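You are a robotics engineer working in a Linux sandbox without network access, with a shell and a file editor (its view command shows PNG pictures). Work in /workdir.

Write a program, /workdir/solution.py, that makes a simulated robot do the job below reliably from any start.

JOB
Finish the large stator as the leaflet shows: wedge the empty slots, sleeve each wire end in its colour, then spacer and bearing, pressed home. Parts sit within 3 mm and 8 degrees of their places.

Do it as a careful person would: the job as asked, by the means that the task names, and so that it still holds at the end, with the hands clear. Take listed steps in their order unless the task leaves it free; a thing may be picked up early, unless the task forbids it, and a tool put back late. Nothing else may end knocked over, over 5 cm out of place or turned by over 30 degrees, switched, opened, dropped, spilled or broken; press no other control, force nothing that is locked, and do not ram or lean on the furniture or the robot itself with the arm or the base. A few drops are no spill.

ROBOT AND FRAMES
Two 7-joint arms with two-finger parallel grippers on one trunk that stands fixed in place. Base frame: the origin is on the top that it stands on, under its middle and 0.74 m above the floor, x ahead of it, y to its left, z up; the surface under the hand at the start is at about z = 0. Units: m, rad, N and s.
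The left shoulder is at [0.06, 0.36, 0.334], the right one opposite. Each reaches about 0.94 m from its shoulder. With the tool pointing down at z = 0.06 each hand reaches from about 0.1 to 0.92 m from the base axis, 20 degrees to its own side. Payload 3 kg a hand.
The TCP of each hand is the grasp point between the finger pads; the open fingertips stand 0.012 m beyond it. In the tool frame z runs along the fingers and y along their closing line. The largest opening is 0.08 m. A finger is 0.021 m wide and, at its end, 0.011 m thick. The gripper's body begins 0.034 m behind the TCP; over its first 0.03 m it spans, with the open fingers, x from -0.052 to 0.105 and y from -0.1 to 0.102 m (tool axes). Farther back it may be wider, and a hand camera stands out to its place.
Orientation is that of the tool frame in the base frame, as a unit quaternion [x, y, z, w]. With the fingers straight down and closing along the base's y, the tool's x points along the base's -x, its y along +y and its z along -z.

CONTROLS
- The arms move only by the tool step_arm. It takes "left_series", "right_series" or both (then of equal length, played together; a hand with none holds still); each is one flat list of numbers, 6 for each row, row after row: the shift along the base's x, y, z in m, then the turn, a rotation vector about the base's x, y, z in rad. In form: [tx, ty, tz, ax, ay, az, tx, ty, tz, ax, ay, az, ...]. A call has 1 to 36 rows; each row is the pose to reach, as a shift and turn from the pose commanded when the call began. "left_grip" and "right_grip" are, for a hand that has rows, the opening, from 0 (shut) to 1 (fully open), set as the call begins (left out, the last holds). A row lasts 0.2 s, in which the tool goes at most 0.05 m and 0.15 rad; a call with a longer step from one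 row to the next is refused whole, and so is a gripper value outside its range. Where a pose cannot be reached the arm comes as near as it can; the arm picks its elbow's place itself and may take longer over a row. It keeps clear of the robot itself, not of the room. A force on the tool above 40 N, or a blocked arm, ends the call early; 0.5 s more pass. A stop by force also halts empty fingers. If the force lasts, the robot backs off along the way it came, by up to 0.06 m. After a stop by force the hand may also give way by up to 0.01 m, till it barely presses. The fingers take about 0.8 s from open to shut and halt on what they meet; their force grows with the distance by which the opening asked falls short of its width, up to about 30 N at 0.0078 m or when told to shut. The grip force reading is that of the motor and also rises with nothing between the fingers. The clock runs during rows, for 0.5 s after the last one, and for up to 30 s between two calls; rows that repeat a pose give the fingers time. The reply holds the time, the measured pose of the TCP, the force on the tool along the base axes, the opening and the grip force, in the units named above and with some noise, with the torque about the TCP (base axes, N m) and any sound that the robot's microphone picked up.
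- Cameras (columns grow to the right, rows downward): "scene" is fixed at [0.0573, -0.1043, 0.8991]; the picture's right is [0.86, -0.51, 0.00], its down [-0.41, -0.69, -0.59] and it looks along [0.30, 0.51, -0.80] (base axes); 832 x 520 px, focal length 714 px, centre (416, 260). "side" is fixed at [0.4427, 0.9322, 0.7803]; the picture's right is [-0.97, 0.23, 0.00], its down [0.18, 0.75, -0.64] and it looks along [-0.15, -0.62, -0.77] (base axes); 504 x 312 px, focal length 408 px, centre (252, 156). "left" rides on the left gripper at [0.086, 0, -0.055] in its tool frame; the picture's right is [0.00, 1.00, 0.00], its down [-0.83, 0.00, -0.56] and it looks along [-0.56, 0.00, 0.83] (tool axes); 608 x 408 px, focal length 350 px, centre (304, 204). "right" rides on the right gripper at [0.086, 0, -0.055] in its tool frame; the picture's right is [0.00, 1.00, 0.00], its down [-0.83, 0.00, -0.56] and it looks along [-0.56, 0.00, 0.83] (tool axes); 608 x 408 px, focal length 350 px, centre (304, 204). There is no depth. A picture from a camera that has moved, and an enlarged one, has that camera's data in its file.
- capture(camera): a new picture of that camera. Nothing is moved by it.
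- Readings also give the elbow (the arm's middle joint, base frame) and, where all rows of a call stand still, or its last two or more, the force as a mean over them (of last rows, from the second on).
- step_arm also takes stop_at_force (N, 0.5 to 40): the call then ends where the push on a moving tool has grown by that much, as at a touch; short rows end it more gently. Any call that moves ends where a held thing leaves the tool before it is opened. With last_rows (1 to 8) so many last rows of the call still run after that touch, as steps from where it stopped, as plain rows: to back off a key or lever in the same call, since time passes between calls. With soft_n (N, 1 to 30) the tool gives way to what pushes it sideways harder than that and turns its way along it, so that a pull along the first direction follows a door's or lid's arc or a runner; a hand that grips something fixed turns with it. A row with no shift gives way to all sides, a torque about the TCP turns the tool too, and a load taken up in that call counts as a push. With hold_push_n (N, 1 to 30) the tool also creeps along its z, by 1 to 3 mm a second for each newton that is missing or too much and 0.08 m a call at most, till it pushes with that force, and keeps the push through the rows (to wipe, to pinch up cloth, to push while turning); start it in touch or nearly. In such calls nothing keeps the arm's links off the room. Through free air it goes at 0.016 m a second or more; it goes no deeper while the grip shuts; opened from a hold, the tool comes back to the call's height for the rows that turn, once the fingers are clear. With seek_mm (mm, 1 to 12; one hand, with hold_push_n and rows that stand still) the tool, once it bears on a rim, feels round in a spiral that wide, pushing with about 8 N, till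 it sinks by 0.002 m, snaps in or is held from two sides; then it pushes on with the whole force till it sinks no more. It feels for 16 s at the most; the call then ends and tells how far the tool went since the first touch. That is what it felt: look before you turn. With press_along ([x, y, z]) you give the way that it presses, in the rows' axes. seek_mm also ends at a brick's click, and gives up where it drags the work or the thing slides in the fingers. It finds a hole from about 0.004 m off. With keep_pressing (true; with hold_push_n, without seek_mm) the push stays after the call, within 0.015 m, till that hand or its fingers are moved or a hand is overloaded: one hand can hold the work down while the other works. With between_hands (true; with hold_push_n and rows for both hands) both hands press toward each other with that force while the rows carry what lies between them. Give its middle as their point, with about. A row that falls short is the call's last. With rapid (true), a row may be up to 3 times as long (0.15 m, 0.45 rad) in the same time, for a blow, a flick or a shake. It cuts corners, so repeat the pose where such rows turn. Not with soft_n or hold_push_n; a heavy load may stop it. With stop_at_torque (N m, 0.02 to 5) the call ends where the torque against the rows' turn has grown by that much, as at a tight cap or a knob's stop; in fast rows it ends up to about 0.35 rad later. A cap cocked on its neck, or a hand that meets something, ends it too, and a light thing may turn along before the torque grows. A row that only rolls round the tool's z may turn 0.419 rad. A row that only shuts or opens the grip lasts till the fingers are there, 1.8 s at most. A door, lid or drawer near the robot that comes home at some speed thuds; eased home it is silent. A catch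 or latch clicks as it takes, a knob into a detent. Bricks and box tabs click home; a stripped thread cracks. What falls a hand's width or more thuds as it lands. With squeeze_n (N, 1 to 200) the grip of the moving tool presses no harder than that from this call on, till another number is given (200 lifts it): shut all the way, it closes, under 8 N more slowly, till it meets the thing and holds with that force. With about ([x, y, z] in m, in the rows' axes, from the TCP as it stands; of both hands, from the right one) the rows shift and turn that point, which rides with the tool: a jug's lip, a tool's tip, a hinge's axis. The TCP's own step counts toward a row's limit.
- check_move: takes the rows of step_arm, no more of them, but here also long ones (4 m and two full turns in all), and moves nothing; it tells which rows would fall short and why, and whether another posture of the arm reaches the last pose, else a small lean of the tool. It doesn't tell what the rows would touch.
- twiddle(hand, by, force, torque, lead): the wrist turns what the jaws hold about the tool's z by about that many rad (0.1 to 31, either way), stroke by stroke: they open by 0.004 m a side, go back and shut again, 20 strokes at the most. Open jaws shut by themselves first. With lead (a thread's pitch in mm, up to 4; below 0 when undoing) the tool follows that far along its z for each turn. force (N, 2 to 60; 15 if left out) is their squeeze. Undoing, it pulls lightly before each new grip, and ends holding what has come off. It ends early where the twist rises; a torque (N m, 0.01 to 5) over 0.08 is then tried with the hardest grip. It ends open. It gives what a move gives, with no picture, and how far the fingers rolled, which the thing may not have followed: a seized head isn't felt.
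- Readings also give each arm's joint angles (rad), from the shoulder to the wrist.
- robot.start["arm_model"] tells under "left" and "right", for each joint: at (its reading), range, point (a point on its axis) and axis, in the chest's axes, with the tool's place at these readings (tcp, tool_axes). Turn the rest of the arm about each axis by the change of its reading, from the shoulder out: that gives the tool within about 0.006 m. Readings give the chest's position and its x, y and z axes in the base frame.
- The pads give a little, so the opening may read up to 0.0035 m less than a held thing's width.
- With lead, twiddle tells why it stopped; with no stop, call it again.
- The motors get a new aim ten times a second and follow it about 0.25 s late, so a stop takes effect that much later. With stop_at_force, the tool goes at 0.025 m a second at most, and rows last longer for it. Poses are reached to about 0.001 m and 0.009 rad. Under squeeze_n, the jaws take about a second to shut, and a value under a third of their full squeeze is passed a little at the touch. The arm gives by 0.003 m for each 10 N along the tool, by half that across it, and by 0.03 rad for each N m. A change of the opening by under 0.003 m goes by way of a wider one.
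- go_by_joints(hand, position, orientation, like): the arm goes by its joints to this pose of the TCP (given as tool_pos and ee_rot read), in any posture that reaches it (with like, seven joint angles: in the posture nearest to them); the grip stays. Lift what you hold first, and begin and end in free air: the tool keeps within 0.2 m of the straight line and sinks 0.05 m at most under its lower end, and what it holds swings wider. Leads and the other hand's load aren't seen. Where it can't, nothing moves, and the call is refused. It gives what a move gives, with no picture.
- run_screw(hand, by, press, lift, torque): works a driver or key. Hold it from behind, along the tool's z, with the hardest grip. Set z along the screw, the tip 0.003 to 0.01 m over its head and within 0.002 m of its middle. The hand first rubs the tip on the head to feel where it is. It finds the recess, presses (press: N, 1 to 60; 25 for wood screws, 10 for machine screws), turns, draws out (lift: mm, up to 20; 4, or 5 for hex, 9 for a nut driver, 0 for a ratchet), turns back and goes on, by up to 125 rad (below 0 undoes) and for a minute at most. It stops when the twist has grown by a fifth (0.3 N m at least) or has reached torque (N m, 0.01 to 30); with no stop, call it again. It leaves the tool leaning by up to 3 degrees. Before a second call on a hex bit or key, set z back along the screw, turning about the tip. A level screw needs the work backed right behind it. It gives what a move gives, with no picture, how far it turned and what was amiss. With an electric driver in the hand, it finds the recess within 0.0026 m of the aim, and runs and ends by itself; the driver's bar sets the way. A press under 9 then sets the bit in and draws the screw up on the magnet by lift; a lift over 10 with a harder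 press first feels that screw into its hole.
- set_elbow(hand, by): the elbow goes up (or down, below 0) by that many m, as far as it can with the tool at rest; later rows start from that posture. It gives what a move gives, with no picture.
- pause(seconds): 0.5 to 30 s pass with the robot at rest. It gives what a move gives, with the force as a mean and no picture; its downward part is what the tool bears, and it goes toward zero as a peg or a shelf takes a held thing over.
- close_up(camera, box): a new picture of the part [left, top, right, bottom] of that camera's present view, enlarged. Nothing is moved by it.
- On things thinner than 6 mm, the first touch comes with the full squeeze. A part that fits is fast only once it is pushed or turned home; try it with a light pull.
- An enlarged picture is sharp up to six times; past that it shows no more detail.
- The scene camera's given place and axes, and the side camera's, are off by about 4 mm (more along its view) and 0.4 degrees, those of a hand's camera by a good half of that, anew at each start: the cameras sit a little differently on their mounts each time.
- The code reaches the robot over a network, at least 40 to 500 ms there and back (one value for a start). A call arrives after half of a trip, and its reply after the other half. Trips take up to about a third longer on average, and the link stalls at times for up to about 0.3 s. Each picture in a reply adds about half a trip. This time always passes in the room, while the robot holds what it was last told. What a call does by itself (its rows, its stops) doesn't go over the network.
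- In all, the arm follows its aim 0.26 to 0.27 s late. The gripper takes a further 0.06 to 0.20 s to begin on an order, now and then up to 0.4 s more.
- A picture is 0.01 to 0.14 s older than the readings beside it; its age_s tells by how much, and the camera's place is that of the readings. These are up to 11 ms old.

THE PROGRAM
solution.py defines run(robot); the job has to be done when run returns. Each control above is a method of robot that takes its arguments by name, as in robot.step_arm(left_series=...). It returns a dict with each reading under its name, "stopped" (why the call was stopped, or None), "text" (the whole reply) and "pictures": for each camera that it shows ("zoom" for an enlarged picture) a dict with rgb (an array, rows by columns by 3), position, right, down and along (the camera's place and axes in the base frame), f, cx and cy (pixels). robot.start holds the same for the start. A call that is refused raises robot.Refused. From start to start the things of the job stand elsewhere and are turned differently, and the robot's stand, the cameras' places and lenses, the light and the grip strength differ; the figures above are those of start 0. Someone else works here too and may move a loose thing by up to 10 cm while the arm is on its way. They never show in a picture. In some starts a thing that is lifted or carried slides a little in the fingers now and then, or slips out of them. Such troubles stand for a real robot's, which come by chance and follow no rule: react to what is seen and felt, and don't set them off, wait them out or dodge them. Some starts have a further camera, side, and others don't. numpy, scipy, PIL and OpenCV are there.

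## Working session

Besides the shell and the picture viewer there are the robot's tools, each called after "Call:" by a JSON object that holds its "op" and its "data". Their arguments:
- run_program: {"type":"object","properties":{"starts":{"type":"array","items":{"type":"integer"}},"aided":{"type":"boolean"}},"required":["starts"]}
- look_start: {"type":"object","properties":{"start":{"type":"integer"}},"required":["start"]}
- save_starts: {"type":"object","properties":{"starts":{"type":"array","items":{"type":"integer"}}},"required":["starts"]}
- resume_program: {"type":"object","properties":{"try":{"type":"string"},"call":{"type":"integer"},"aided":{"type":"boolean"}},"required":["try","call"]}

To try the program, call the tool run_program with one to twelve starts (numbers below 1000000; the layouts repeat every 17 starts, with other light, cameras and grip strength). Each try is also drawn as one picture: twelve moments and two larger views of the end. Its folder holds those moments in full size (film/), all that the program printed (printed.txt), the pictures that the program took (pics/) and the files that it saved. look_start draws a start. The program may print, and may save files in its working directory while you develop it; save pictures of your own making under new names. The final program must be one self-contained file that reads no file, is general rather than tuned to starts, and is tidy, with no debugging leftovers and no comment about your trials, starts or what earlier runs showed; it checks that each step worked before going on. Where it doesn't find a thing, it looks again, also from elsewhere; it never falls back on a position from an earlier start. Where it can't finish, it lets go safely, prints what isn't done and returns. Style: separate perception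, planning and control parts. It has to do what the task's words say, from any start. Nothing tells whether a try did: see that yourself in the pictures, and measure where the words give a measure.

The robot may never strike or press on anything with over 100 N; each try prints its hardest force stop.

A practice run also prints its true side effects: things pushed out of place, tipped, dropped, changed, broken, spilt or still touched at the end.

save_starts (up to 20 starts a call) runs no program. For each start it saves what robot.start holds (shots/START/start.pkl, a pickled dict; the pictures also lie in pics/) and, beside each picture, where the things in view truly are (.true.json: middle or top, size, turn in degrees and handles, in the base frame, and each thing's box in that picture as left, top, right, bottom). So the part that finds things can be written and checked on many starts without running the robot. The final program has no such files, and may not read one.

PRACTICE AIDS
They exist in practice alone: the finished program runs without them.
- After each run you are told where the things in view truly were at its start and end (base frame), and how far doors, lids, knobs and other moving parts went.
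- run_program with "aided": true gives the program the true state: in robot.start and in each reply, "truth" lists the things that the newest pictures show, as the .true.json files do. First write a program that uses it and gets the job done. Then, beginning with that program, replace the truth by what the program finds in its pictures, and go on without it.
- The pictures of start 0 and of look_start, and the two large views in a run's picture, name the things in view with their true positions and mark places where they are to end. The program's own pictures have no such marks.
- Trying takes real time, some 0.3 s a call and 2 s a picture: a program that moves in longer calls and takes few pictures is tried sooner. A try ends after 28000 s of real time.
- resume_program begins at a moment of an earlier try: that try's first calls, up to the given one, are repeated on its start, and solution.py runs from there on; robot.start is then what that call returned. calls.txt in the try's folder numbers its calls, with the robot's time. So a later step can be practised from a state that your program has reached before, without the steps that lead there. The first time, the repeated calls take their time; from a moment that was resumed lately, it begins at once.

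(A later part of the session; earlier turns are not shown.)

```bash
cd /workdir; cat src/30_plan.py
```

```text
# ==========================================================================
# Planning: kinematics, free room, and the choice of hand, grasp and posture
# ==========================================================================

DOWN = pose(axes=np.diag([-1.0, 1.0, -1.0]))
FULL_OPENING = 0.08
TRAVEL_HEIGHT = 0.18        # of the TCP between strokes
SHORT_STROKE = 0.05
APPROACH, LETTING_GO = 10 * MM, 6 * MM      # by how much the fingers then stand wider than the part
TALLEST, FARTHEST = 0.28, 0.64              # height and depth allowed for where the table has not been searched
FINGERTIP, FINGER_WIDTH = 12 * MM, 21 * MM
HOVER = 2.5 * MM            # a stroke that ends in a touch is planned to this far above it
STEEPEST = 48 * DEG         # tilt of the hand just over the table
YAWS = np.arange(0, 360, 10) * DEG
TILTS = np.array([0, 6, -6, 12, -12, 18, -18, 23, -23, 30, -30, 40, -40, 50, -50]) * DEG
LYING_TILTS = np.array([45, 40, 35, 30, -30, -25, -20]) * DEG
ELBOW_SWINGS = (0.0, 0.7, -0.7, 1.5, -1.5)
# Postures from folded ahead to turned outward, with the shoulder edge-on to the work.  Any way may lead over them.
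FOLDED = np.array([(0.6, -0.8, 0.0, 2.45, 0.0, 1.4, -0.8), (0.0, -0.8, 0.0, 2.45, 0.0, 1.4, -0.8),
                   (-1.2, -0.8, 0.0, 2.45, 0.0, 1.4, -0.8), (0.0, 0.2, -1.3, 1.8, 0.2, 1.3, -0.8),
                   (0.85, 0.25, -2.15, 1.95, 0.2, 1.3, -0.8)])
PARKED = {'left': FOLDED[-1], 'right': FOLDED[1]}
LEAST_ROOM, LAST_ROOM = 0.3, 0.05      # of the margin wished for: as a rule, and where nothing else has worked

# Low and high corners in the tool frame: body, block, plug, camera rod, camera, camera's back, wrist.
HAND_BODY = np.array([((-33, -103, -110), (33, 101, -34)), ((-54, -19, -85), (-30, 19, -45)),
                      ((-54, -45, -85), (-30, -19, -53)), ((30, -18, -75), (75, 18, -51)),
                      ((75, -14, -75), (106, 14, -49)), ((30, -20, -110), (112, 20, -62)),
                      ((-45, -45, -170), (45, 100, -110))]) * MM


def hand_boxes(opening, load=None):
    """The hand's body, its fingers at this opening, and the corners of what they hold."""
    half, gape, boxes = FINGER_WIDTH / 2, opening / 2, []
    for side in (-1, 1):
        for thick, back, front in ((11 * MM, -8 * MM, FINGERTIP), (27 * MM, -40 * MM, -8 * MM)):
            ys = sorted((side * gape, side * (gape + thick)))
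            boxes.append(((-half, ys[0], back), (half, ys[1], front)))
    if load is not None:
        boxes.append((load.min(0), load.max(0)))
    return np.concatenate([HAND_BODY, boxes])


class Chain:
    """The kinematics of one arm, for many postures at once."""

    def __init__(self, start, hand):
        model = start['arm_model'][hand]
        chest = pose(start['chest position'], np.array(start['chest axes']).T)
        self.zero = np.array(model['at'])
        self.low, self.high = np.array(model['range']).T
        self.low[1] = max(self.low[1], -1.4)      # leaning back farther, the arm comes too near its own foot
        self.points = carried(chest, np.array(model['point']))
        self.axes = np.array(model['axis']) @ chest[:3, :3].T
        self.axes /= np.linalg.norm(self.axes, axis=1, keepdims=True)
        self.tool = chest @ pose(model['tcp'], Rotation.from_matrix(np.array(model['tool_axes']).T).as_matrix())
        self.twists = np.zeros((7, 4, 4))
        self.twists[:, :3, :3] = np.cross(np.eye(3), self.axes[:, None])
        self.twists[:, :3, 3] = np.cross(self.points, self.axes)

    def forward(self, postures):
        """The tool's poses, and a point and the direction of each joint's axis."""
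        angles, twists = (postures - self.zero).T[..., None, None], self.twists[:, None]
        links = np.eye(4) + np.sin(angles) * twists + (1 - np.cos(angles)) * (twists @ twists)
        for j in range(1, 7):
            links[j] = links[j - 1] @ links[j]
        points = np.einsum('jnab,jb->nja', links[..., :3, :], np.c_[self.points, np.ones(7)])
        return links[6] @ self.tool, points, np.einsum('jnab,jb->nja', links[..., :3, :3], self.axes)

    def inverse(self, goals, postures, steps):
        """Postures near the given ones for these tool poses, and whether each got there."""
        postures, errors, busy = postures.copy(), np.ones(len(goals)), np.arange(len(goals))
        for _ in range(steps):
            tools, points, axes = self.forward(postures[busy])
            twist = goals[busy, :3, :3] @ tools[:, :3, :3].transpose(0, 2, 1)
            angle = np.arccos(np.clip((np.trace(twist, 0, 1, 2) - 1) / 2, -0.999, 1))
            sines = (twist[:, [2, 0, 1], [1, 2, 0]] - twist[:, [1, 2, 0], [2, 0, 1]]) / 2
            error = np.c_[goals[busy, :3, 3] - tools[:, :3, 3], 0.3 * sines / np.sinc(angle / np.pi)[:, None]]
            errors[busy] = np.linalg.norm(error, axis=1) + (angle > 1)
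            weights = np.sqrt(np.clip(self.slack(postures[busy]) / 0.15, 0.2, 1))
            levers = tools[:, None, :3, 3] - points
            slopes = np.concatenate([np.cross(axes, levers), 0.3 * axes], 2) * weights[..., None]
            step = slopes @ np.linalg.solve(slopes.transpose(0, 2, 1) @ slopes + 1e-4 * np.eye(6), error[..., None])
            step = step[..., 0] * weights
            step /= np.maximum(1, np.abs(step).max(1, keepdims=True) / 0.5)
            before, postures[busy] = postures[busy], np.clip(postures[busy] + step, self.low + 0.012, self.high - 0.012)
            busy = busy[np.abs(postures[busy] - before).max(1) > 0.0005]
            if not len(busy):
                break
        return postures, errors < MM

    def slack(self, postures):
        return np.minimum(postures - self.low, self.high - postures)

    def seeds(self, goals):
        """For each goal, first guesses with the elbow swung to several sides, and some by chance."""
        hand = np.sign(self.axes[0, 2])
        offset = goals[:, :2, 3] - 0.2 * goals[:, :2, 2] - self.points[0, :2]
        heading = hand * np.arctan2(offset[:, 1], offset[:, 0])
        roll = heading - hand * np.arctan2(-goals[:, 1, 0], -goals[:, 0, 0])
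        middle = (self.low[6] + self.high[6]) / 2
        seeds = np.tile([0, -0.3, 0, 2.5, 0, 0.9, 0], (len(goals), len(ELBOW_SWINGS), 1))
        seeds[..., 0], seeds[..., 2] = heading[:, None] - np.array(ELBOW_SWINGS), np.array(ELBOW_SWINGS) * hand
        seeds[..., 6] = ((roll - middle + np.pi) % (2 * np.pi) - np.pi + middle)[:, None]
        chance = np.random.default_rng(0).uniform(self.low, self.high, (len(goals), min(12, 2 + 100 // len(goals)), 7))
        chance[..., 0], chance[..., 3] = heading[:, None] - chance[..., 2] * hand, 2.5
        return np.clip(np.concatenate([seeds, chance], 1), self.low + 0.1, self.high - 0.1)

    def spheres(self, postures):
        """Spheres (centre and radius) round the arm from its shoulder to its elbow, and from there to its hand."""
        tools, points, axes = self.forward(postures)

        def along(first, last, radius, count):
            centres = first[:, None] + np.linspace(0, 1, count)[:, None] * (last - first)[:, None]
            return np.concatenate([centres, np.full(centres.shape[:2] + (1,), radius)], 2)

        shoulder, elbow, wrist = points[:, 1], points[:, 3], points[:, 5]
        flange = tools[:, :3, 3] - 0.16 * tools[:, :3, 2]
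        upper = [along(shoulder - 0.07 * axes[:, 1], shoulder + 0.07 * axes[:, 1], 0.062, 4),
                 along(shoulder, points[:, 2], 0.062, 6)]
        middle, beside = (elbow + 2 * wrist) / 3, 0.08 * axes[:, 5]
        lower = [along(elbow, middle, 0.062, 5), along(middle + 0.6 * beside, wrist + beside, 0.05, 3),
                 along(wrist, flange - 0.085 * tools[:, :3, 2], 0.056, 2),
                 along(flange, flange - 0.045 * tools[:, :3, 2], 0.048, 2)]
        return np.concatenate(upper, 1), np.concatenate(lower, 1)

    def foot(self):
        """Spheres round the arm's foot and column, with the distance that the robot keeps from them."""
        x, y, _ = self.points[0]
        return np.array([[x + dx, y, z, radius] for dx, z, radius in (
            (0, 0.0, 0.104), (0, 0.04, 0.104), (0, 0.08, 0.10), (0, 0.12, 0.094), (0, 0.16, 0.07), (0, 0.20, 0.07),
            (0, 0.24, 0.07), (0, 0.28, 0.07), (-0.05, 0.02, 0.12), (-0.1, 0.02, 0.11))])


def spheres(points, radius, margin):
    """Obstacles are rows of a centre, a radius and the margin wished for round it."""
    points = np.asarray(points, float).reshape(-1, 3)
    return np.c_[points, np.broadcast_to(radius, len(points)), np.full(len(points), margin)]


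def obstacles_of(scene, aim=None):
    """Spheres round all that is known on the table, but for the part, wire or shaft at the aim."""
    mast = [(-0.01 - 0.1 * z, 0, z) for z in np.arange(0.1, 0.8, 0.01)]
    groups = [spheres([(0.0, 0, z) for z in (0.0, 0.04, 0.08)], 0.055, 15 * MM),
              spheres(mast, np.linspace(0.04, 0.07, len(mast)), 15 * MM)]
    if scene.stator is None:
        return np.vstack(groups)
    posts = [spheres(carried(part.middle, grid([0.0], [0.0], span(part.shape.length / 2 - 2 * MM, 4 * MM))),
                     part.shape.width / 2, 12 * MM) for part in scene.parts if part.shape not in RINGS]
    posts += [spheres(carried(part.middle, arc((0, 0, 0), part.shape.width / 2 - 5 * MM, 8)[:, :3]), 6 * MM, 12 * MM)
              for part in scene.parts if part.shape in RINGS]
    for rack in scene.racks:
        if not any(part.shape is WEDGE and gap(part.pose, rack) < RACK_LENGTH / 2 for part in scene.parts):
            posts += [spheres(carried(rack, grid([station], [0.0], PEG_TOP - np.arange(2, 12, 3) * MM)), 2 * MM, 7 * MM)
                      for station in RACK_STATIONS]
    for angle in WIRE_ANGLES:
        heights = np.arange(78, 115, 3) * MM
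        sleeved = any(seat.shape is SLEEVE and seat.angle == angle and seat.state != 'empty' for seat in scene.seats)
        posts.append(spheres(carried(scene.stator @ turn(z=angle), grid([SLEEVE.radius], [0.0], heights)),
                             np.where(sleeved & (heights < SLEEVE.home), SLEEVE.width / 2, MM), 7 * MM))
    posts.append(spheres(carried(scene.stator, grid([0.0], [0.0], np.arange(81, 110, 4) * MM)), 6 * MM, 7 * MM))
    groups += [post for post in posts
               if aim is None or np.linalg.norm(post[:, :2].mean(0) - aim[:2, 3]) > 5 * MM]
    disc = grid(span(60 * MM, 6 * MM), span(60 * MM, 6 * MM), [WINDING_TOP - 4 * MM])
    groups.append(spheres(carried(scene.stator, disc[np.hypot(*disc[:, :2].T) < 56 * MM]), 4 * MM, 3 * MM))
    wall = np.vstack([arc((0, 0, z), STATOR_RADIUS - 6 * MM, 40)[:, :3] for z in np.arange(20, 61, 10) * MM])
    groups.append(spheres(carried(scene.stator, wall), 7 * MM, 8 * MM))
    nest = grid(span(NEST_DEPTH / 2 - 6 * MM, 8.5 * MM), span(NEST_WIDTH / 2 - 6 * MM, 8.5 * MM), [NEST_TOP - 7 * MM])
    groups.append(spheres(carried(scene.stator, nest[np.hypot(*nest[:, :2].T) > 45 * MM]), 8 * MM, 4 * MM))
    for rack in scene.racks:
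        board = grid(span(72 * MM, 9 * MM), span(14 * MM, 7 * MM), [RACK_TOP / 2])
        groups.append(spheres(carried(rack, board), RACK_TOP / 2 + MM, 4 * MM))
    if scene.leaflet is not None:
        y, rise = grid(span(LEAFLET_WIDTH / 2 + 0.015, 0.015), np.linspace(0, 1, 21)).T
        face = np.c_[rise * LEAFLET_LEAN + 16 * MM, y, rise * LEAFLET_HEIGHT - 8 * MM]
        groups.append(spheres(carried(scene.leaflet, face), 20 * MM, 16 * MM))
    return np.vstack(groups)


def room_round_boxes(tools, boxes, obstacles):
    """For each tool pose, the least distance of its boxes from an obstacle, in margins."""
    obstacles = np.broadcast_to(obstacles, (len(tools),) + obstacles.shape[-2:])
    local = ((obstacles[..., :3] - tools[:, None, :3, 3]) @ tools[:, :3, :3]).astype(np.float32)
    distance = np.inf
    for low, high in boxes.astype(np.float32):
        outside = local - np.clip(local, low, high)
        distance = np.minimum(distance, np.einsum('ijk,ijk->ij', outside, outside))
    return ((np.sqrt(distance) - obstacles[..., 3]) / obstacles[..., 4]).min(1, initial=1.0)


@dataclass
class Stroke:
    """A way straight down to a pose: the pose above it, and the posture in which the arm starts there."""
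    hand: str
    low: np.ndarray
    high: np.ndarray
    posture: np.ndarray
    cost: float
    index: int      # of its low pose among those asked for


def cheapest_first(plans):
    return sorted(plans, key=lambda plan: plan.cost)


class Planner:
    def __init__(self, start, scene):
        self.scene = scene
        self.chains = {hand: Chain(start, hand) for hand in HANDS}
        self.postures = {hand: np.array(start[f'{hand}_joint angles']) for hand in HANDS}
        self.trails = {hand: [] for hand in HANDS}      # the postures that each arm has been through
        self.failed, self.least_room = [], LEAST_ROOM
        self.feet = np.vstack([chain.foot() for chain in self.chains.values()])
        self.idle_arm = {hand: np.concatenate(self.chains[other].spheres(PARKED[other][None]), 1)[0]
                         for hand, other in zip(HANDS, HANDS[::-1])}

    def headroom(self, points):
        """How far these points are from the table, from unsearched things on it, and from the wall behind it."""
        floor, wall = TALLEST, FARTHEST
        if self.scene.leaflet is not None:
            floor = TALLEST * (np.linalg.norm(points[..., :2] - self.scene.stator[:2, 3], axis=-1) > WORK_RADIUS + 0.1)
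            wall = max(wall, self.scene.leaflet[0, 3] + LEAFLET_DEPTH - 20 * MM)
        return np.minimum(points[..., 2] - floor, wall - points[..., 0])

    def hand_room(self, tools, boxes, obstacles, least_margin=MM):
        """Free room round the hand, in margins up to 1, from the things, the arms' feet and the table."""
        obstacles = np.vstack([obstacles, spheres(self.feet[:, :3], self.feet[:, 3] - 2 * MM, 15 * MM)])
        obstacles[:, 4] = np.maximum(obstacles[:, 4], least_margin)
        obstacles = obstacles[cdist(obstacles[:, :3], tools[:, :3, 3]).min(1) - obstacles[:, 3] < 0.23]
        room = np.concatenate([room_round_boxes(tools[k:k + 200], boxes, obstacles) for k in range(0, len(tools), 200)])
        for k, box in enumerate(boxes):
            corners = grid(*box.T) @ tools[:, :3, :3].transpose(0, 2, 1) + tools[:, None, :3, 3]
            margin = max(least_margin, 12 * MM if k < len(HAND_BODY) else MM)
            room = np.minimum(room, self.headroom(corners).min(1) / margin)
        return room

    def arm_room(self, hand, postures, obstacles):
        """Free room round the arm's links, and between its hand and its own upper arm or the other arm."""
        chain, margin = self.chains[hand], 30 * MM
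        upper, lower = chain.spheres(postures)
        links = np.concatenate([upper[:, -2:], lower], 1)
        obstacles = np.vstack([obstacles[::5, :4], self.feet, self.idle_arm[hand] + [0, 0, 0, 25 * MM]])
        distance = (cdist(links[..., :3].reshape(-1, 3), obstacles[:, :3]) - obstacles[:, 3]).min(1)
        distance = np.minimum(distance.reshape(links.shape[:2]), self.headroom(links)) - links[..., 3]
< truncated lines 245-290 >
...p.abs(postures - stroke.posture).max(1) < 0.5) for stroke in self.failed if stroke.hand == hand)

    def route(self, hand, start, goal, boxes):
        """Postures to go through, by straight lines in the joints, or None: the shortest way on a roadmap."""
        chain, obstacles = self.chains[hand], obstacles_of(self.scene)

        def rooms(postures):
            tools = chain.forward(postures)[0]
            hand_room = self.hand_room(tools, boxes, obstacles, 20 * MM)
            return hand_room, self.arm_room(hand, postures, obstacles), tools[:, 2, 3]

        ends = np.array([start, goal])
        end_hand, end_arm, _ = rooms(ends)

        def fit(postures):
            hand_room, arm_room, height = rooms(postures)
            wanted = (end_hand - 0.1 + 2 * cdist(postures, ends, 'chebyshev')).min(1)
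            return (hand_room >= np.minimum(wanted, 0.95)) & (arm_room >= min(end_arm.min() - 0.1, 0.6)), height

        def clear(one, other):
            good, height = fit(np.linspace(one, other, int(np.abs(other - one).max() / 0.05) + 3))
            return good.all() and height.min() > min(height[0], height[-1]) - 0.03

        random = np.random.default_rng(0)
        for count in (100, 0, 500):
            shares = np.clip(random.uniform(-0.5, 1.5, (count, 1)), 0, 1)
            scatter = random.normal(size=(count, 7)) * random.uniform(0.05, 0.6, (count, 1))
            nodes = start + shares * (goal - start) + scatter
            nodes = np.clip(np.vstack([FOLDED, *self.trails[hand][-8:], nodes]), chain.low + 0.03, chain.high - 0.03)
            way = shortest_way(np.vstack([ends, nodes[fit(nodes)[0]]]), clear)
            if way:
                return way
        return None


def shortest_way(nodes, clear):
    """The shortest way from the first node to the second, or None.  Its legs are checked as they are needed."""
    lengths, checked = cdist(nodes, nodes) + 0.5, set()
    for _ in range(40 + len(nodes) // 2):
        before, path = dijkstra(lengths, indices=1, return_predecessors=True)[1], [0]
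        if before[0] < 0:
            break
        while path[-1] != 1:
            path.append(before[path[-1]])
        for leg in zip(path, path[1:]):
            if leg not in checked and not clear(*nodes[list(leg)]):
                lengths[leg] = lengths[leg[::-1]] = 0
                break
            checked.add(leg)
        else:
            return list(nodes[path[1:]])
    return None


@dataclass
class Grip:
    """How the tool holds a part."""
    held: np.ndarray      # the part's pose in the tool frame
    width: float
    opening: float        # of the fingers on their way to it
    hover: float          # over zero where the fingertips go down till they touch the ground
    cost: float


@dataclass
class Transfer:
    """How a part gets from one place to another."""
    part: Part
    grip: Grip
    pick: Stroke
    place: Stroke
    cost: float


def on_corner(tilt, roll=0.0):
    """The tool's pose, leaning about the closing line, that has the fingertips' lowest edge at the origin."""
    return turn(y=tilt) @ turn(x=roll) @ DOWN @ shift(np.copysign(FINGER_WIDTH / 2, tilt), 0, -FINGERTIP)


def fingertips(tilt, height, roll=0.0):
    """That pose, shifted so that the pads' middle at this height is over the origin."""
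    aside = min(FINGER_WIDTH / 2, height / np.tan(max(2 * abs(tilt), 1e-6)))
    return shift(np.copysign(1, tilt) * aside) @ on_corner(tilt, roll)


def top_grip(shape, tilt, side=0):
    """The grip from above on a part's top end, across its width or, on its other side, its thickness."""
    roll, _, width = sides_of(shape)[side]
    tool = shift(z=shape.hold - FINGERTIP + on_corner(tilt)[2, 3]) @ turn(y=tilt) @ DOWN
    return Grip(np.linalg.inv(roll @ tool), width, width + APPROACH, 0.0, 3 * abs(tilt))


def grips(shape):
    """The grips on a part's top end from which it can be fitted: from above, and from the side for one that lies."""
    result = [top_grip(shape, tilt, side) for tilt in TILTS for side in range(len(sides_of(shape)))]
    for tilt in LYING_TILTS:      # the hand leans over the top end, and the pads cover 7 mm of it
        side, height = np.sign(tilt), shape.thickness / 2
        beyond = min(height / np.tan(abs(tilt)), FINGER_WIDTH * np.cos(tilt))
        lying = shift(side * (7 * MM - beyond), 0, height) @ turn(y=side * np.pi / 2)
        result.append(Grip(np.linalg.inv(on_corner(tilt)) @ lying, shape.width, shape.width + APPROACH, HOVER,
                           1 + 3 * (np.pi / 2 - abs(tilt))))
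    return result


def symmetries(shape):
    return np.array([turn(z=yaw) for yaw in ((0, np.pi) if shape is WEDGE else YAWS)])


def plan_picks(planner, hand, part, grip):
    """Strokes that take the part in this grip, with the fingers closing level."""
    if part.leaning:
        return []
    poses = part.pose @ symmetries(part.shape)
    if part.shape is not WEDGE:
        poses = np.vstack([poses, poses @ shift(z=-part.shape.length) @ turn(y=np.pi)])
    tools = shift(z=grip.hover) @ poses @ np.linalg.inv(grip.held)
    usable = (np.abs(tools[:, 2, 1]) < 6 * DEG) & (tools[:, 2, 2] < -0.5) & (part.upright != bool(grip.hover))
    return planner.strokes(hand, tools[usable], grip.opening, part.middle)


def plan_places(planner, hand, seat, grip):
    """Strokes that bring a part in this grip into its seat."""
    target = seat.pose(planner.scene.stator, seat.shape.release)
    tools = target @ symmetries(seat.shape) @ np.linalg.inv(grip.held)
    return planner.strokes(hand, tools, grip.width + LETTING_GO, target)


def plan_transfer(planner, parts, seat, active):
    """The best way to take one of these like parts to the seat, or None.  The active hand is preferred."""
    options = [(grip.cost + 2.5 * (hand != active), hand, grip) for hand in HANDS for grip in grips(seat.shape)]
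    transfers = []
    for handicap, hand, grip in sorted(options, key=lambda option: option[0]):
        if transfers and transfers[0].cost < handicap + 1:
            break
        picks = [(part, pick) for part in parts for pick in plan_picks(planner, hand, part, grip)[:2]
                 if not transfers or handicap + pick.cost < transfers[0].cost]
        places = plan_places(planner, hand, seat, grip) if picks else []
        for part, pick in picks if places else []:
            place = min(places, key=lambda stroke: stroke.cost + 0.1 * np.abs(stroke.posture - pick.posture).sum())
            transfers.append(Transfer(part, grip, pick, place, handicap + pick.cost + place.cost))
        transfers = cheapest_first(transfers)
    return transfers[0] if transfers else None


def order_seats(planner, seats):
    """The seats with the slots that are hardest for a grip from the side first: a fallen wedge gets the easiest."""
    def ease(seat):
        costs = [(grip.hover, grip.cost + stroke.cost) for hand in HANDS for grip in grips(WEDGE)
                 for stroke in plan_places(planner, hand, seat, grip)[:1]]
        return [-min((cost for hover, cost in costs if hover == kind), default=np.inf) for kind in (HOVER, 0.0)]

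    slots = [seat for seat in seats if seat.shape is WEDGE]
    return sorted(slots, key=ease) + seats[len(slots):]


def breed_grips(planner, hand, part, axis, width, skew):
    """Pairs of a grip and a stroke that close along this axis of a part, give or take the skew.

    The yaw, tilt and roll of the tool, and where it grips, are drawn by chance and bred for free room.
    """
    shape, random = part.shape, np.random.default_rng(len(planner.failed))
    corners, opening = box_round(part.pose, shape), width + APPROACH * (1 if skew < 15 * DEG or shape in RINGS else 2)
    bottom = max(corners[:, 2].min(), planner.scene.ground(part.middle[:3, 3]) - 2 * MM)
    spare = max(corners[:, 2].max() - bottom - WEDGE.thickness, 0)
    hover = HOVER * (spare < 5 * MM)
    base = shift(*part.middle[:2, 3], bottom + max(hover, 0.6 * MM)) @ turn(z=np.arctan2(-axis[0], axis[1]))
    along = min(np.ptp(corners @ base[:3, 0]) / 2 - 2 * MM, 10 * MM)
    limits = np.array([skew, 58 * DEG, min(spare / 0.05, 10 * DEG), along, 0 if hover else spare - 3 * MM, 1])
    weights = [shape not in RINGS, 1.5, 1, 1, 0.5, 0] * (limits > 0.5 * MM)
    obstacles = obstacles_of(planner.scene, part.middle)
    if shape not in RINGS:
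        radius, aside = shape.thickness / 2, (shape.width - shape.thickness) / 2
        body = grid([0.0], [-aside, aside], span(shape.length / 2 - radius, 2 * MM))
        obstacles = np.vstack([obstacles, spheres(carried(shift(z=hover) @ part.middle, body), radius, 5 * MM)])

    def tools_for(draws):
        return np.array([base @ shift(along, 0, abs(lift) + abs(roll) * (opening / 2 + 11 * MM))
                         @ turn(z=yaw + np.pi * (half > 0)) @ fingertips(tilt, 3 * MM, roll)
                         for yaw, tilt, roll, along, lift, half in draws * limits])

    def fitness(tools):
        """The free room, or less where the pads don't reach well over the part's axis."""
        spine = carried(shift(z=hover) @ part.middle, grid([0.0], [0.0], span(shape.length / 2 - MM, MM)))
        x, _, z = np.moveaxis((spine - tools[:, None, :3, 3]) @ tools[:, :3, :3], -1, 0)
        bite = np.minimum(FINGER_WIDTH / 2 - np.abs(x), FINGERTIP - z).max(1) / min(0.3 * shape.thickness, 2 * MM)
        grasp = np.where((bite > 1) & bool(hover), 1, bite * LEAST_ROOM)
        return np.minimum(planner.hand_room(tools, hand_boxes(opening), obstacles), np.minimum(grasp, 0.7))

    draws = random.uniform(-1, 1, (1200, 6))
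    for _ in range(6):
        scores = fitness(tools_for(draws))
        order = np.argsort(-scores, kind='stable')[:200]
        fit, scores = (array[order[scores[order] > planner.least_room]] for array in (draws, scores))
        young = np.repeat(draws[order[:80]], 8, 0) + random.normal(size=(640, 6)) * random.uniform(0.01, 0.15, (640, 1))
        draws = np.vstack([draws[order], np.clip(young, -1, 1)])
    costs = np.abs(fit) @ weights + 6 * (0.7 - scores) + (width == shape.length)
    tools = tools_for(fit)
    held = [np.linalg.inv(shift(z=-hover) @ tool) @ part.pose for tool in tools]
    return [(Grip(held[stroke.index], width, opening, hover, costs[stroke.index]), stroke)
            for stroke in planner.strokes(hand, tools, opening, part.middle)]


def plan_rough_picks(planner, hand, part):
    """Pairs of a grip and a stroke that get hold of a part in a tight place anyhow, the best first."""
    shape, pairs = part.shape, []
    sides = [(axis, width) for axis, width in zip(part.pose[:3, :3].T, (shape.thickness, shape.width, shape.length))
             if abs(axis[2]) < 0.6]
    for skew in (45 * DEG,) if shape is not WEDGE and part.upright else (12 * DEG, 40 * DEG):
        for axis, width in sides if not pairs else []:
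            limit = min(skew, 20 * DEG) if width == shape.length else skew
            pairs += breed_grips(planner, hand, part, axis, width, limit)
    return sorted(pairs, key=lambda pair: pair[0].cost + pair[1].cost)


def plan_put_downs(planner, part, grip, pick):
    """Strokes that lay a part on a bare spot of the table, as it was picked but for its heading."""
    tool = shift(z=-grip.hover) @ pick.low
    bottom = box_round(tool @ grip.held, part.shape)[:, 2].min()
    tool = shift(*-(tool @ grip.held @ shift(z=-part.shape.length / 2))[:2, 3], HOVER - bottom) @ tool
    tools = [spot @ turn(z=yaw) @ tool for spot in planner.scene.spots for yaw in YAWS[::3]]
    return planner.strokes(pick.hand, tools, grip.opening)


def plan_relocation(planner, part, seat, active):
    """The best way to move a part to a bare spot from where it can be taken to the seat, or None."""
    options = [(grip.cost + pick.cost + 2.5 * (hand != active), grip, pick)
               for hand in HANDS for grip, pick in plan_rough_picks(planner, hand, part)[:1]]
    for cost, grip, pick in sorted(options, key=lambda option: option[0]):
        puts, transfers = plan_put_downs(planner, part, grip, pick), []
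        for put in puts[:len(puts) // 2 + 1:len(puts) // 24 + 1]:
            moved = planner.scene.laid_down(part, put.low @ grip.held)
            onward = plan_transfer(planner, [moved], seat, pick.hand)
            if onward:
                transfers.append(Transfer(part, grip, pick, put, cost + put.cost + onward.cost))
            if len(transfers) > 3:
                break
        if transfers:
            return cheapest_first(transfers)[0]
    return None


def plan_turnover(planner, part, active):
    """A way to lift a ring and set it on its rim on a bare spot where the hand can also stand upright; or None."""
    for hand in sorted(HANDS, key=lambda hand: hand != active):
        for tilt in np.array([-37, -32]) * DEG:
            grip = top_grip(part.shape, tilt)
            for pick in plan_picks(planner, hand, part, grip)[:1]:
                tipped = replace(pick, low=pick.low @ turn(y=STEEPEST - tilt))
                for put in plan_put_downs(planner, part, grip, tipped):
                    if planner.strokes(hand, [put.low @ turn(y=-STEEPEST)], grip.opening):
                        return Transfer(part, grip, pick, put, pick.cost + put.cost)
    return None


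def plan_press(planner, seat, active):
    """The best stroke that brings the fingertips down on the part in a seat, or None."""
    shape = seat.shape
    top, tilts = seat.pose(planner.scene.stator, shape.home + HOVER), np.repeat(TILTS[:11], len(symmetries(shape)))
    off_windings = 5 * MM * (shape is WEDGE)
    tools = [top @ shift(off_windings * (tilt == 0)) @ symmetry @ fingertips(tilt, 0.4 * MM)
             for tilt in TILTS[:11] for symmetry in symmetries(shape)]
    for hand in sorted(HANDS, key=lambda hand: hand != active):
        strokes = planner.strokes(hand, tools, shape.straddle, top)
        if strokes:
            return min(strokes, key=lambda stroke: stroke.cost + 4 * abs(tilts[stroke.index]))
    return None


def plan_views(planner, hand, camera, point, distances):
    """Places at these distances from which the hand's camera sees the point from sides that differ widely."""
    views = []

    def unhidden(tool):
        sight = np.linspace(point, (tool @ camera)[:3, 3], 30)[2:]
        return (planner.scene.ground(sight) < sight[:, 2]).all()

    def sameness(stroke):
        return sum(2 * max(0, 2 - np.linalg.norm(rotation_between(view.high, stroke.high))) ** 2 for view in views)

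    for distance in distances:
        back = pose(-carried(camera, np.array([0, 0, distance])))
        tools = [pose(point) @ turn(z=yaw) @ turn(y=tilt) @ DOWN @ back for yaw in YAWS[::2] for tilt in (0, 20 * DEG)]
        strokes = planner.strokes(hand, [tool for tool in tools if unhidden(tool)], FULL_OPENING, shortest=0)
        if strokes:
            views.append(min(strokes, key=lambda stroke: stroke.cost + sameness(stroke) + 4 * stroke.low[2, 0]))
    return views
```

```bash
cd /workdir; sed -n 240,295p src/30_plan.py; cat src/40_control.py
```

```text
        upper, lower = chain.spheres(postures)
        links = np.concatenate([upper[:, -2:], lower], 1)
        obstacles = np.vstack([obstacles[::5, :4], self.feet, self.idle_arm[hand] + [0, 0, 0, 25 * MM]])
        distance = (cdist(links[..., :3].reshape(-1, 3), obstacles[:, :3]) - obstacles[:, 3]).min(1)
        distance = np.minimum(distance.reshape(links.shape[:2]), self.headroom(links)) - links[..., 3]
        shoulder, wrist = upper[:, :7, None], lower[:, None, 4:] + [0, 0, 0, 15 * MM]
        own = np.linalg.norm(shoulder[..., :3] - wrist[..., :3], axis=-1) - shoulder[..., 3] - wrist[..., 3]
        arms = np.concatenate([upper, np.tile(self.idle_arm[hand] + [0, 0, 0, 15 * MM], (len(upper), 1, 1))], 1)
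        arms = np.concatenate([arms, np.full(arms.shape[:2] + (1,), margin)], 2)
        return np.minimum(np.minimum(distance.min(1), own.min((1, 2))) / margin,
                          room_round_boxes(chain.forward(postures)[0], HAND_BODY, arms))

    def strokes(self, hand, lows, opening, aim=None, shortest=SHORT_STROKE):
        """The best stroke down to each of these poses that has one, the best of all first."""
        chain, obstacles, lows = self.chains[hand], obstacles_of(self.scene, aim), np.array(lows)
        room = self.hand_room(lows, hand_boxes(opening), obstacles) if len(lows) else np.zeros(0)
        clear = np.flatnonzero(room > self.least_room)
        if not len(clear):
            return []
        seeds = chain.seeds(lows[clear])
        postures, index = seeds.reshape(-1, 7), np.repeat(clear, seeds.shape[1])
        room, slack, found = room[index], np.full(len(index), np.inf), {}
        for rise, onward in ((0.0, 0.0), (0.5, 0.0), (1.0, 0.0), (1.0, 0.5), (1.0, 1.0)):
            goals = lows[index]
            goals[:, 2, 3] += rise * shortest
            goals[:, 2, 3] += onward * np.maximum(TRAVEL_HEIGHT - goals[:, 2, 3], 0)
            before = postures
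            postures, there = chain.inverse(goals, postures, 12 if rise else 40)
            there &= (np.abs(postures - before).max(1) < 0.7) | (rise == 0)
            if there.any():
                room[there] = np.minimum(room[there], self.arm_room(hand, postures[there], obstacles))
            stretch = np.linalg.norm(chain.forward(postures)[1][:, 5] - chain.points[1], axis=1)
            slack = np.min([slack, chain.slack(postures).min(1), 8 * (0.72 - stretch)], 0)
            keep = there & (room > self.least_room)
            if not keep.any():
                break
            postures, goals, index, room, slack = (array[keep] for array in (postures, goals, index, room, slack))
            if rise == 1:
                costs = (4 * (1 - room) + 2 * np.clip(1 - slack / 0.25, 0, 1) ** 2 + 1.5 * (1 - onward)
                         + 0.4 * np.abs(postures[:, 2]) + np.maximum(np.abs(postures[:, 4]) - 1.2, 0)
                         + 0.05 * np.abs(postures - self.postures[hand]).sum(1)
                         + self.doubts(hand, lows[index], postures))
                for k, goal, posture, cost in zip(index, goals, postures, costs):
                    if k not in found or cost < found[k].cost:
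                        found[k] = Stroke(hand, lows[k], goal, posture, cost, k)
        return cheapest_first(found.values())

    def doubts(self, hand, lows, postures):
        """The extra cost of strokes that are like those that have failed."""
        return sum(3.0 * (np.linalg.norm(lows[:, :3, 3] - stroke.low[:3, 3], axis=1) < 0.02)
                   * (np.abs(postures - stroke.posture).max(1) < 0.5) for stroke in self.failed if stroke.hand == hand)

    def route(self, hand, start, goal, boxes):
        """Postures to go through, by straight lines in the joints, or None: the shortest way on a roadmap."""
        chain, obstacles = self.chains[hand], obstacles_of(self.scene)

# ==========================================================================
# Control: one arm with its gripper and camera
# ==========================================================================

GUARD = 8.0      # a way down ends at this force


def floats(values):
    return [float(value) for value in np.ravel(values)]


class Arm:
    def __init__(self, robot, hand, planner):
        self.robot, self.hand, self.planner = robot, hand, planner
        self.reply = robot.start
        self.aim = self.pose
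        self.load, self.gripped = None, 0.0      # the held part's corners in the tool frame, and the opening on it
        self.mount, self.cast = None, np.zeros(2)
        self.heard_snap = False
        self.view = robot.start['pictures'][hand]
        self.view_size = np.array(self.view['rgb'].shape[1::-1])
        self.camera = np.linalg.inv(pose(self.pose[:3, 3], planner.chains[hand].tool[:3, :3])) @ camera_pose(self.view)

    def reading(self, name):
        return np.array(self.reply[f'{self.hand}_{name}'])

    @property
    def pose(self):
        return pose(self.reading('tool_pos'), Rotation.from_quat(self.reading('ee_rot')).as_matrix())

    @property
    def posture(self):
        return self.reading('joint angles')

    @property
    def width(self):
        return float(self.reading('width'))

    def note(self, reply, goal):
        """Take in the reply to a move towards the goal.  Returns why it stopped early, or None."""
        self.reply = reply
        self.planner.postures[self.hand] = self.posture
        stopped = reply['stopped'] or ('out of reach' if 'out of reach' in reply['text'] else None)
        self.aim = self.pose if stopped else goal
        self.heard_snap |= 'snap' in reply['text']
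        if 'heard' in reply['text']: log('  HEARD',reply['text'][reply['text'].index('heard'):][:60].replace('\n',' '),'t',reply['time']) #DBG
        if stopped and 'changed' not in stopped: log('  STOP',stopped,self.pose[:3,3],goal[:3,3]) #DBG
        if self.load is not None and (self.width < self.gripped / 2 or 'left the tool' in reply['text']):
            self.load = None
            raise Slip('the part slipped out of the fingers')
        return stopped

    def travel(self, posture, goal=None):
        """Go through free air to this posture, or to the tool pose that it stands for."""
        boxes = hand_boxes(self.width, self.load)
        route = self.planner.route(self.hand, self.posture, posture, boxes)
        if route is None and self.aim[2, 3] < TRAVEL_HEIGHT - MM:      # there may be one from higher up
            log('  rising for a route') #DBG
            self.rise(TRAVEL_HEIGHT)
            route = self.planner.route(self.hand, self.posture, posture, boxes)
        if route is None:
            log('  no route',self.hand,self.posture.tolist(),posture.round(3).tolist()) #DBG
            raise Setback('there is no clear way for the arm')
        for stop in route:
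            self.planner.trails[self.hand].append(self.posture)
            self.hop(stop, goal if stop is route[-1] else None)

    def hop(self, posture, goal=None):
        """Go straight to a posture by the joints.

        Close to the robot's own body that is refused: such a hop is halved, and its last bit goes by rows.
        """
        tool = self.planner.chains[self.hand].forward(posture[None])[0][0] if goal is None else goal
        try:
            stopped = self.note(self.robot.go_by_joints(
                hand=self.hand, position=floats(tool[:3, 3]), like=floats(posture),
                orientation=floats(Rotation.from_matrix(tool[:3, :3]).as_quat())), tool)
        except self.robot.Refused:
            log('  refused',self.posture,posture) #DBG
            if np.abs(posture - self.posture).max() > 0.4 and np.linalg.norm(tool - self.aim) > 0.15:
                self.hop((self.posture + posture) / 2)
                return self.hop(posture, goal)
            stopped = self.move(tool) if self.reaches(tool) else 'out of reach'
        if np.abs(self.posture-posture).max()>.15: log('  other posture',self.posture,posture) #DBG
        if stopped:
            raise Setback(f'the arm did not get there ({stopped})')

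    def rows(self, goal, step):
        """Rows of step_arm for a straight line from the commanded pose to the goal."""
        move, twist = goal[:3, 3] - self.aim[:3, 3], rotation_between(self.aim, goal)
        count = int(np.clip(np.ceil(max(np.linalg.norm(move) / step, np.linalg.norm(twist) / 0.1)), 1, 33))
        return np.linspace(0, 1, count + 1)[1:, None] * np.r_[move, twist]

    def reaches(self, goal):
        reply = self.robot.check_move(**{f'{self.hand}_series': floats(self.rows(goal, 0.02))})
        if reply.get(f'{self.hand} hand would fall short'): log('  short',self.pose[:3,3],goal[:3,3],self.posture,reply['text']) #DBG
        return not reply.get(f'{self.hand} hand would fall short')

    def move(self, goal, step=0.02, rest=0, opening=None, force=None):
        """Move in a straight line, then rest for some rows.  Returns why it stopped early, or None."""
        rows = self.rows(goal, step)
        order = {f'{self.hand}_series': floats(np.vstack([rows] + [rows[-1]] * rest))}
        if opening is not None:
            order[f'{self.hand}_grip'] = float(min(opening / FULL_OPENING, 1))
        if force is not None:
            order['stop_at_force'] = force
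        return self.note(self.robot.step_arm(**order), goal)

    def glide(self, goal):
        """Move through what should be free air, feeling for things in the way, and come to rest."""
        stopped = self.move(goal, 5 * MM, rest=2, force=GUARD)
        if stopped:
            raise Setback(f'something is in the way ({stopped})')

    def rise(self, height):
        """Go straight up to this height, slowly at first."""
        for z, step in ((min(self.aim[2, 3] + 25 * MM, height), 5 * MM), (height, 0.02)):
            if z > self.aim[2, 3] + MM:
                self.move(shift(z=z - self.aim[2, 3]) @ self.aim, step)

    def grip(self, opening):
        """Set the fingers to this opening and wait till all is at rest.  A jolt halts them: then they try again."""
        if self.move(self.aim, rest=1, opening=opening):
            self.move(self.aim, rest=1, opening=opening)

    def let_go(self, opening):
        self.load = None
        self.grip(opening)

    def picture(self, data):
        """A picture from the hand's camera.  Its place is reckoned from the tool's reading, so that the two agree."""
        position = self.pose[:3, 3] + camera_pose(data)[:3, :3] @ self.camera[:3, :3].T @ self.camera[:3, 3]
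        p=Picture(dict(data, position=position), np.eye(4) if self.mount is None else self.mount, self.cast); p.raw=camera_pose(data); return p #DBG
        return Picture(dict(data, position=position), np.eye(4) if self.mount is None else self.mount, self.cast)

    def close_up(self, corner, size):
        box = np.round(np.r_[corner, corner + size]).astype(int).tolist()
        self.last=self.robot.close_up(camera=self.hand, box=box); return self.last['pictures']['zoom'] #DBG
        return self.robot.close_up(camera=self.hand, box=box)['pictures']['zoom']

    def look(self, points):
        """A picture enlarged as far as it still holds these points."""
        local = carried(np.linalg.inv(self.pose @ self.camera), np.array(points))
        pixels = [self.view['cx'], self.view['cy']] + self.view['f'] * local[:, :2] / np.maximum(local[:, 2:], 0.01)
        size = self.view_size * np.clip((np.ptp(pixels, axis=0) / self.view_size).max(), 0.2, 1)
        middle = (pixels.min(0) + pixels.max(0)) / 2
        return self.picture(self.close_up(np.clip(middle - size / 2, 0, self.view_size - size), size))

    def overview(self):
        """The camera's whole view at twice its size, from four enlarged quarters."""
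        half = self.view_size // 2
        quarters = [[self.close_up(half * (column, row), half) for column in (0, 1)] for row in (0, 1)]
        rgb = np.vstack([np.hstack([quarter['rgb'] for quarter in row]) for row in quarters])
        picture = self.picture(dict(quarters[0][0], rgb=rgb))
        picture.balance()
        self.cast = picture.cast
        return picture
```

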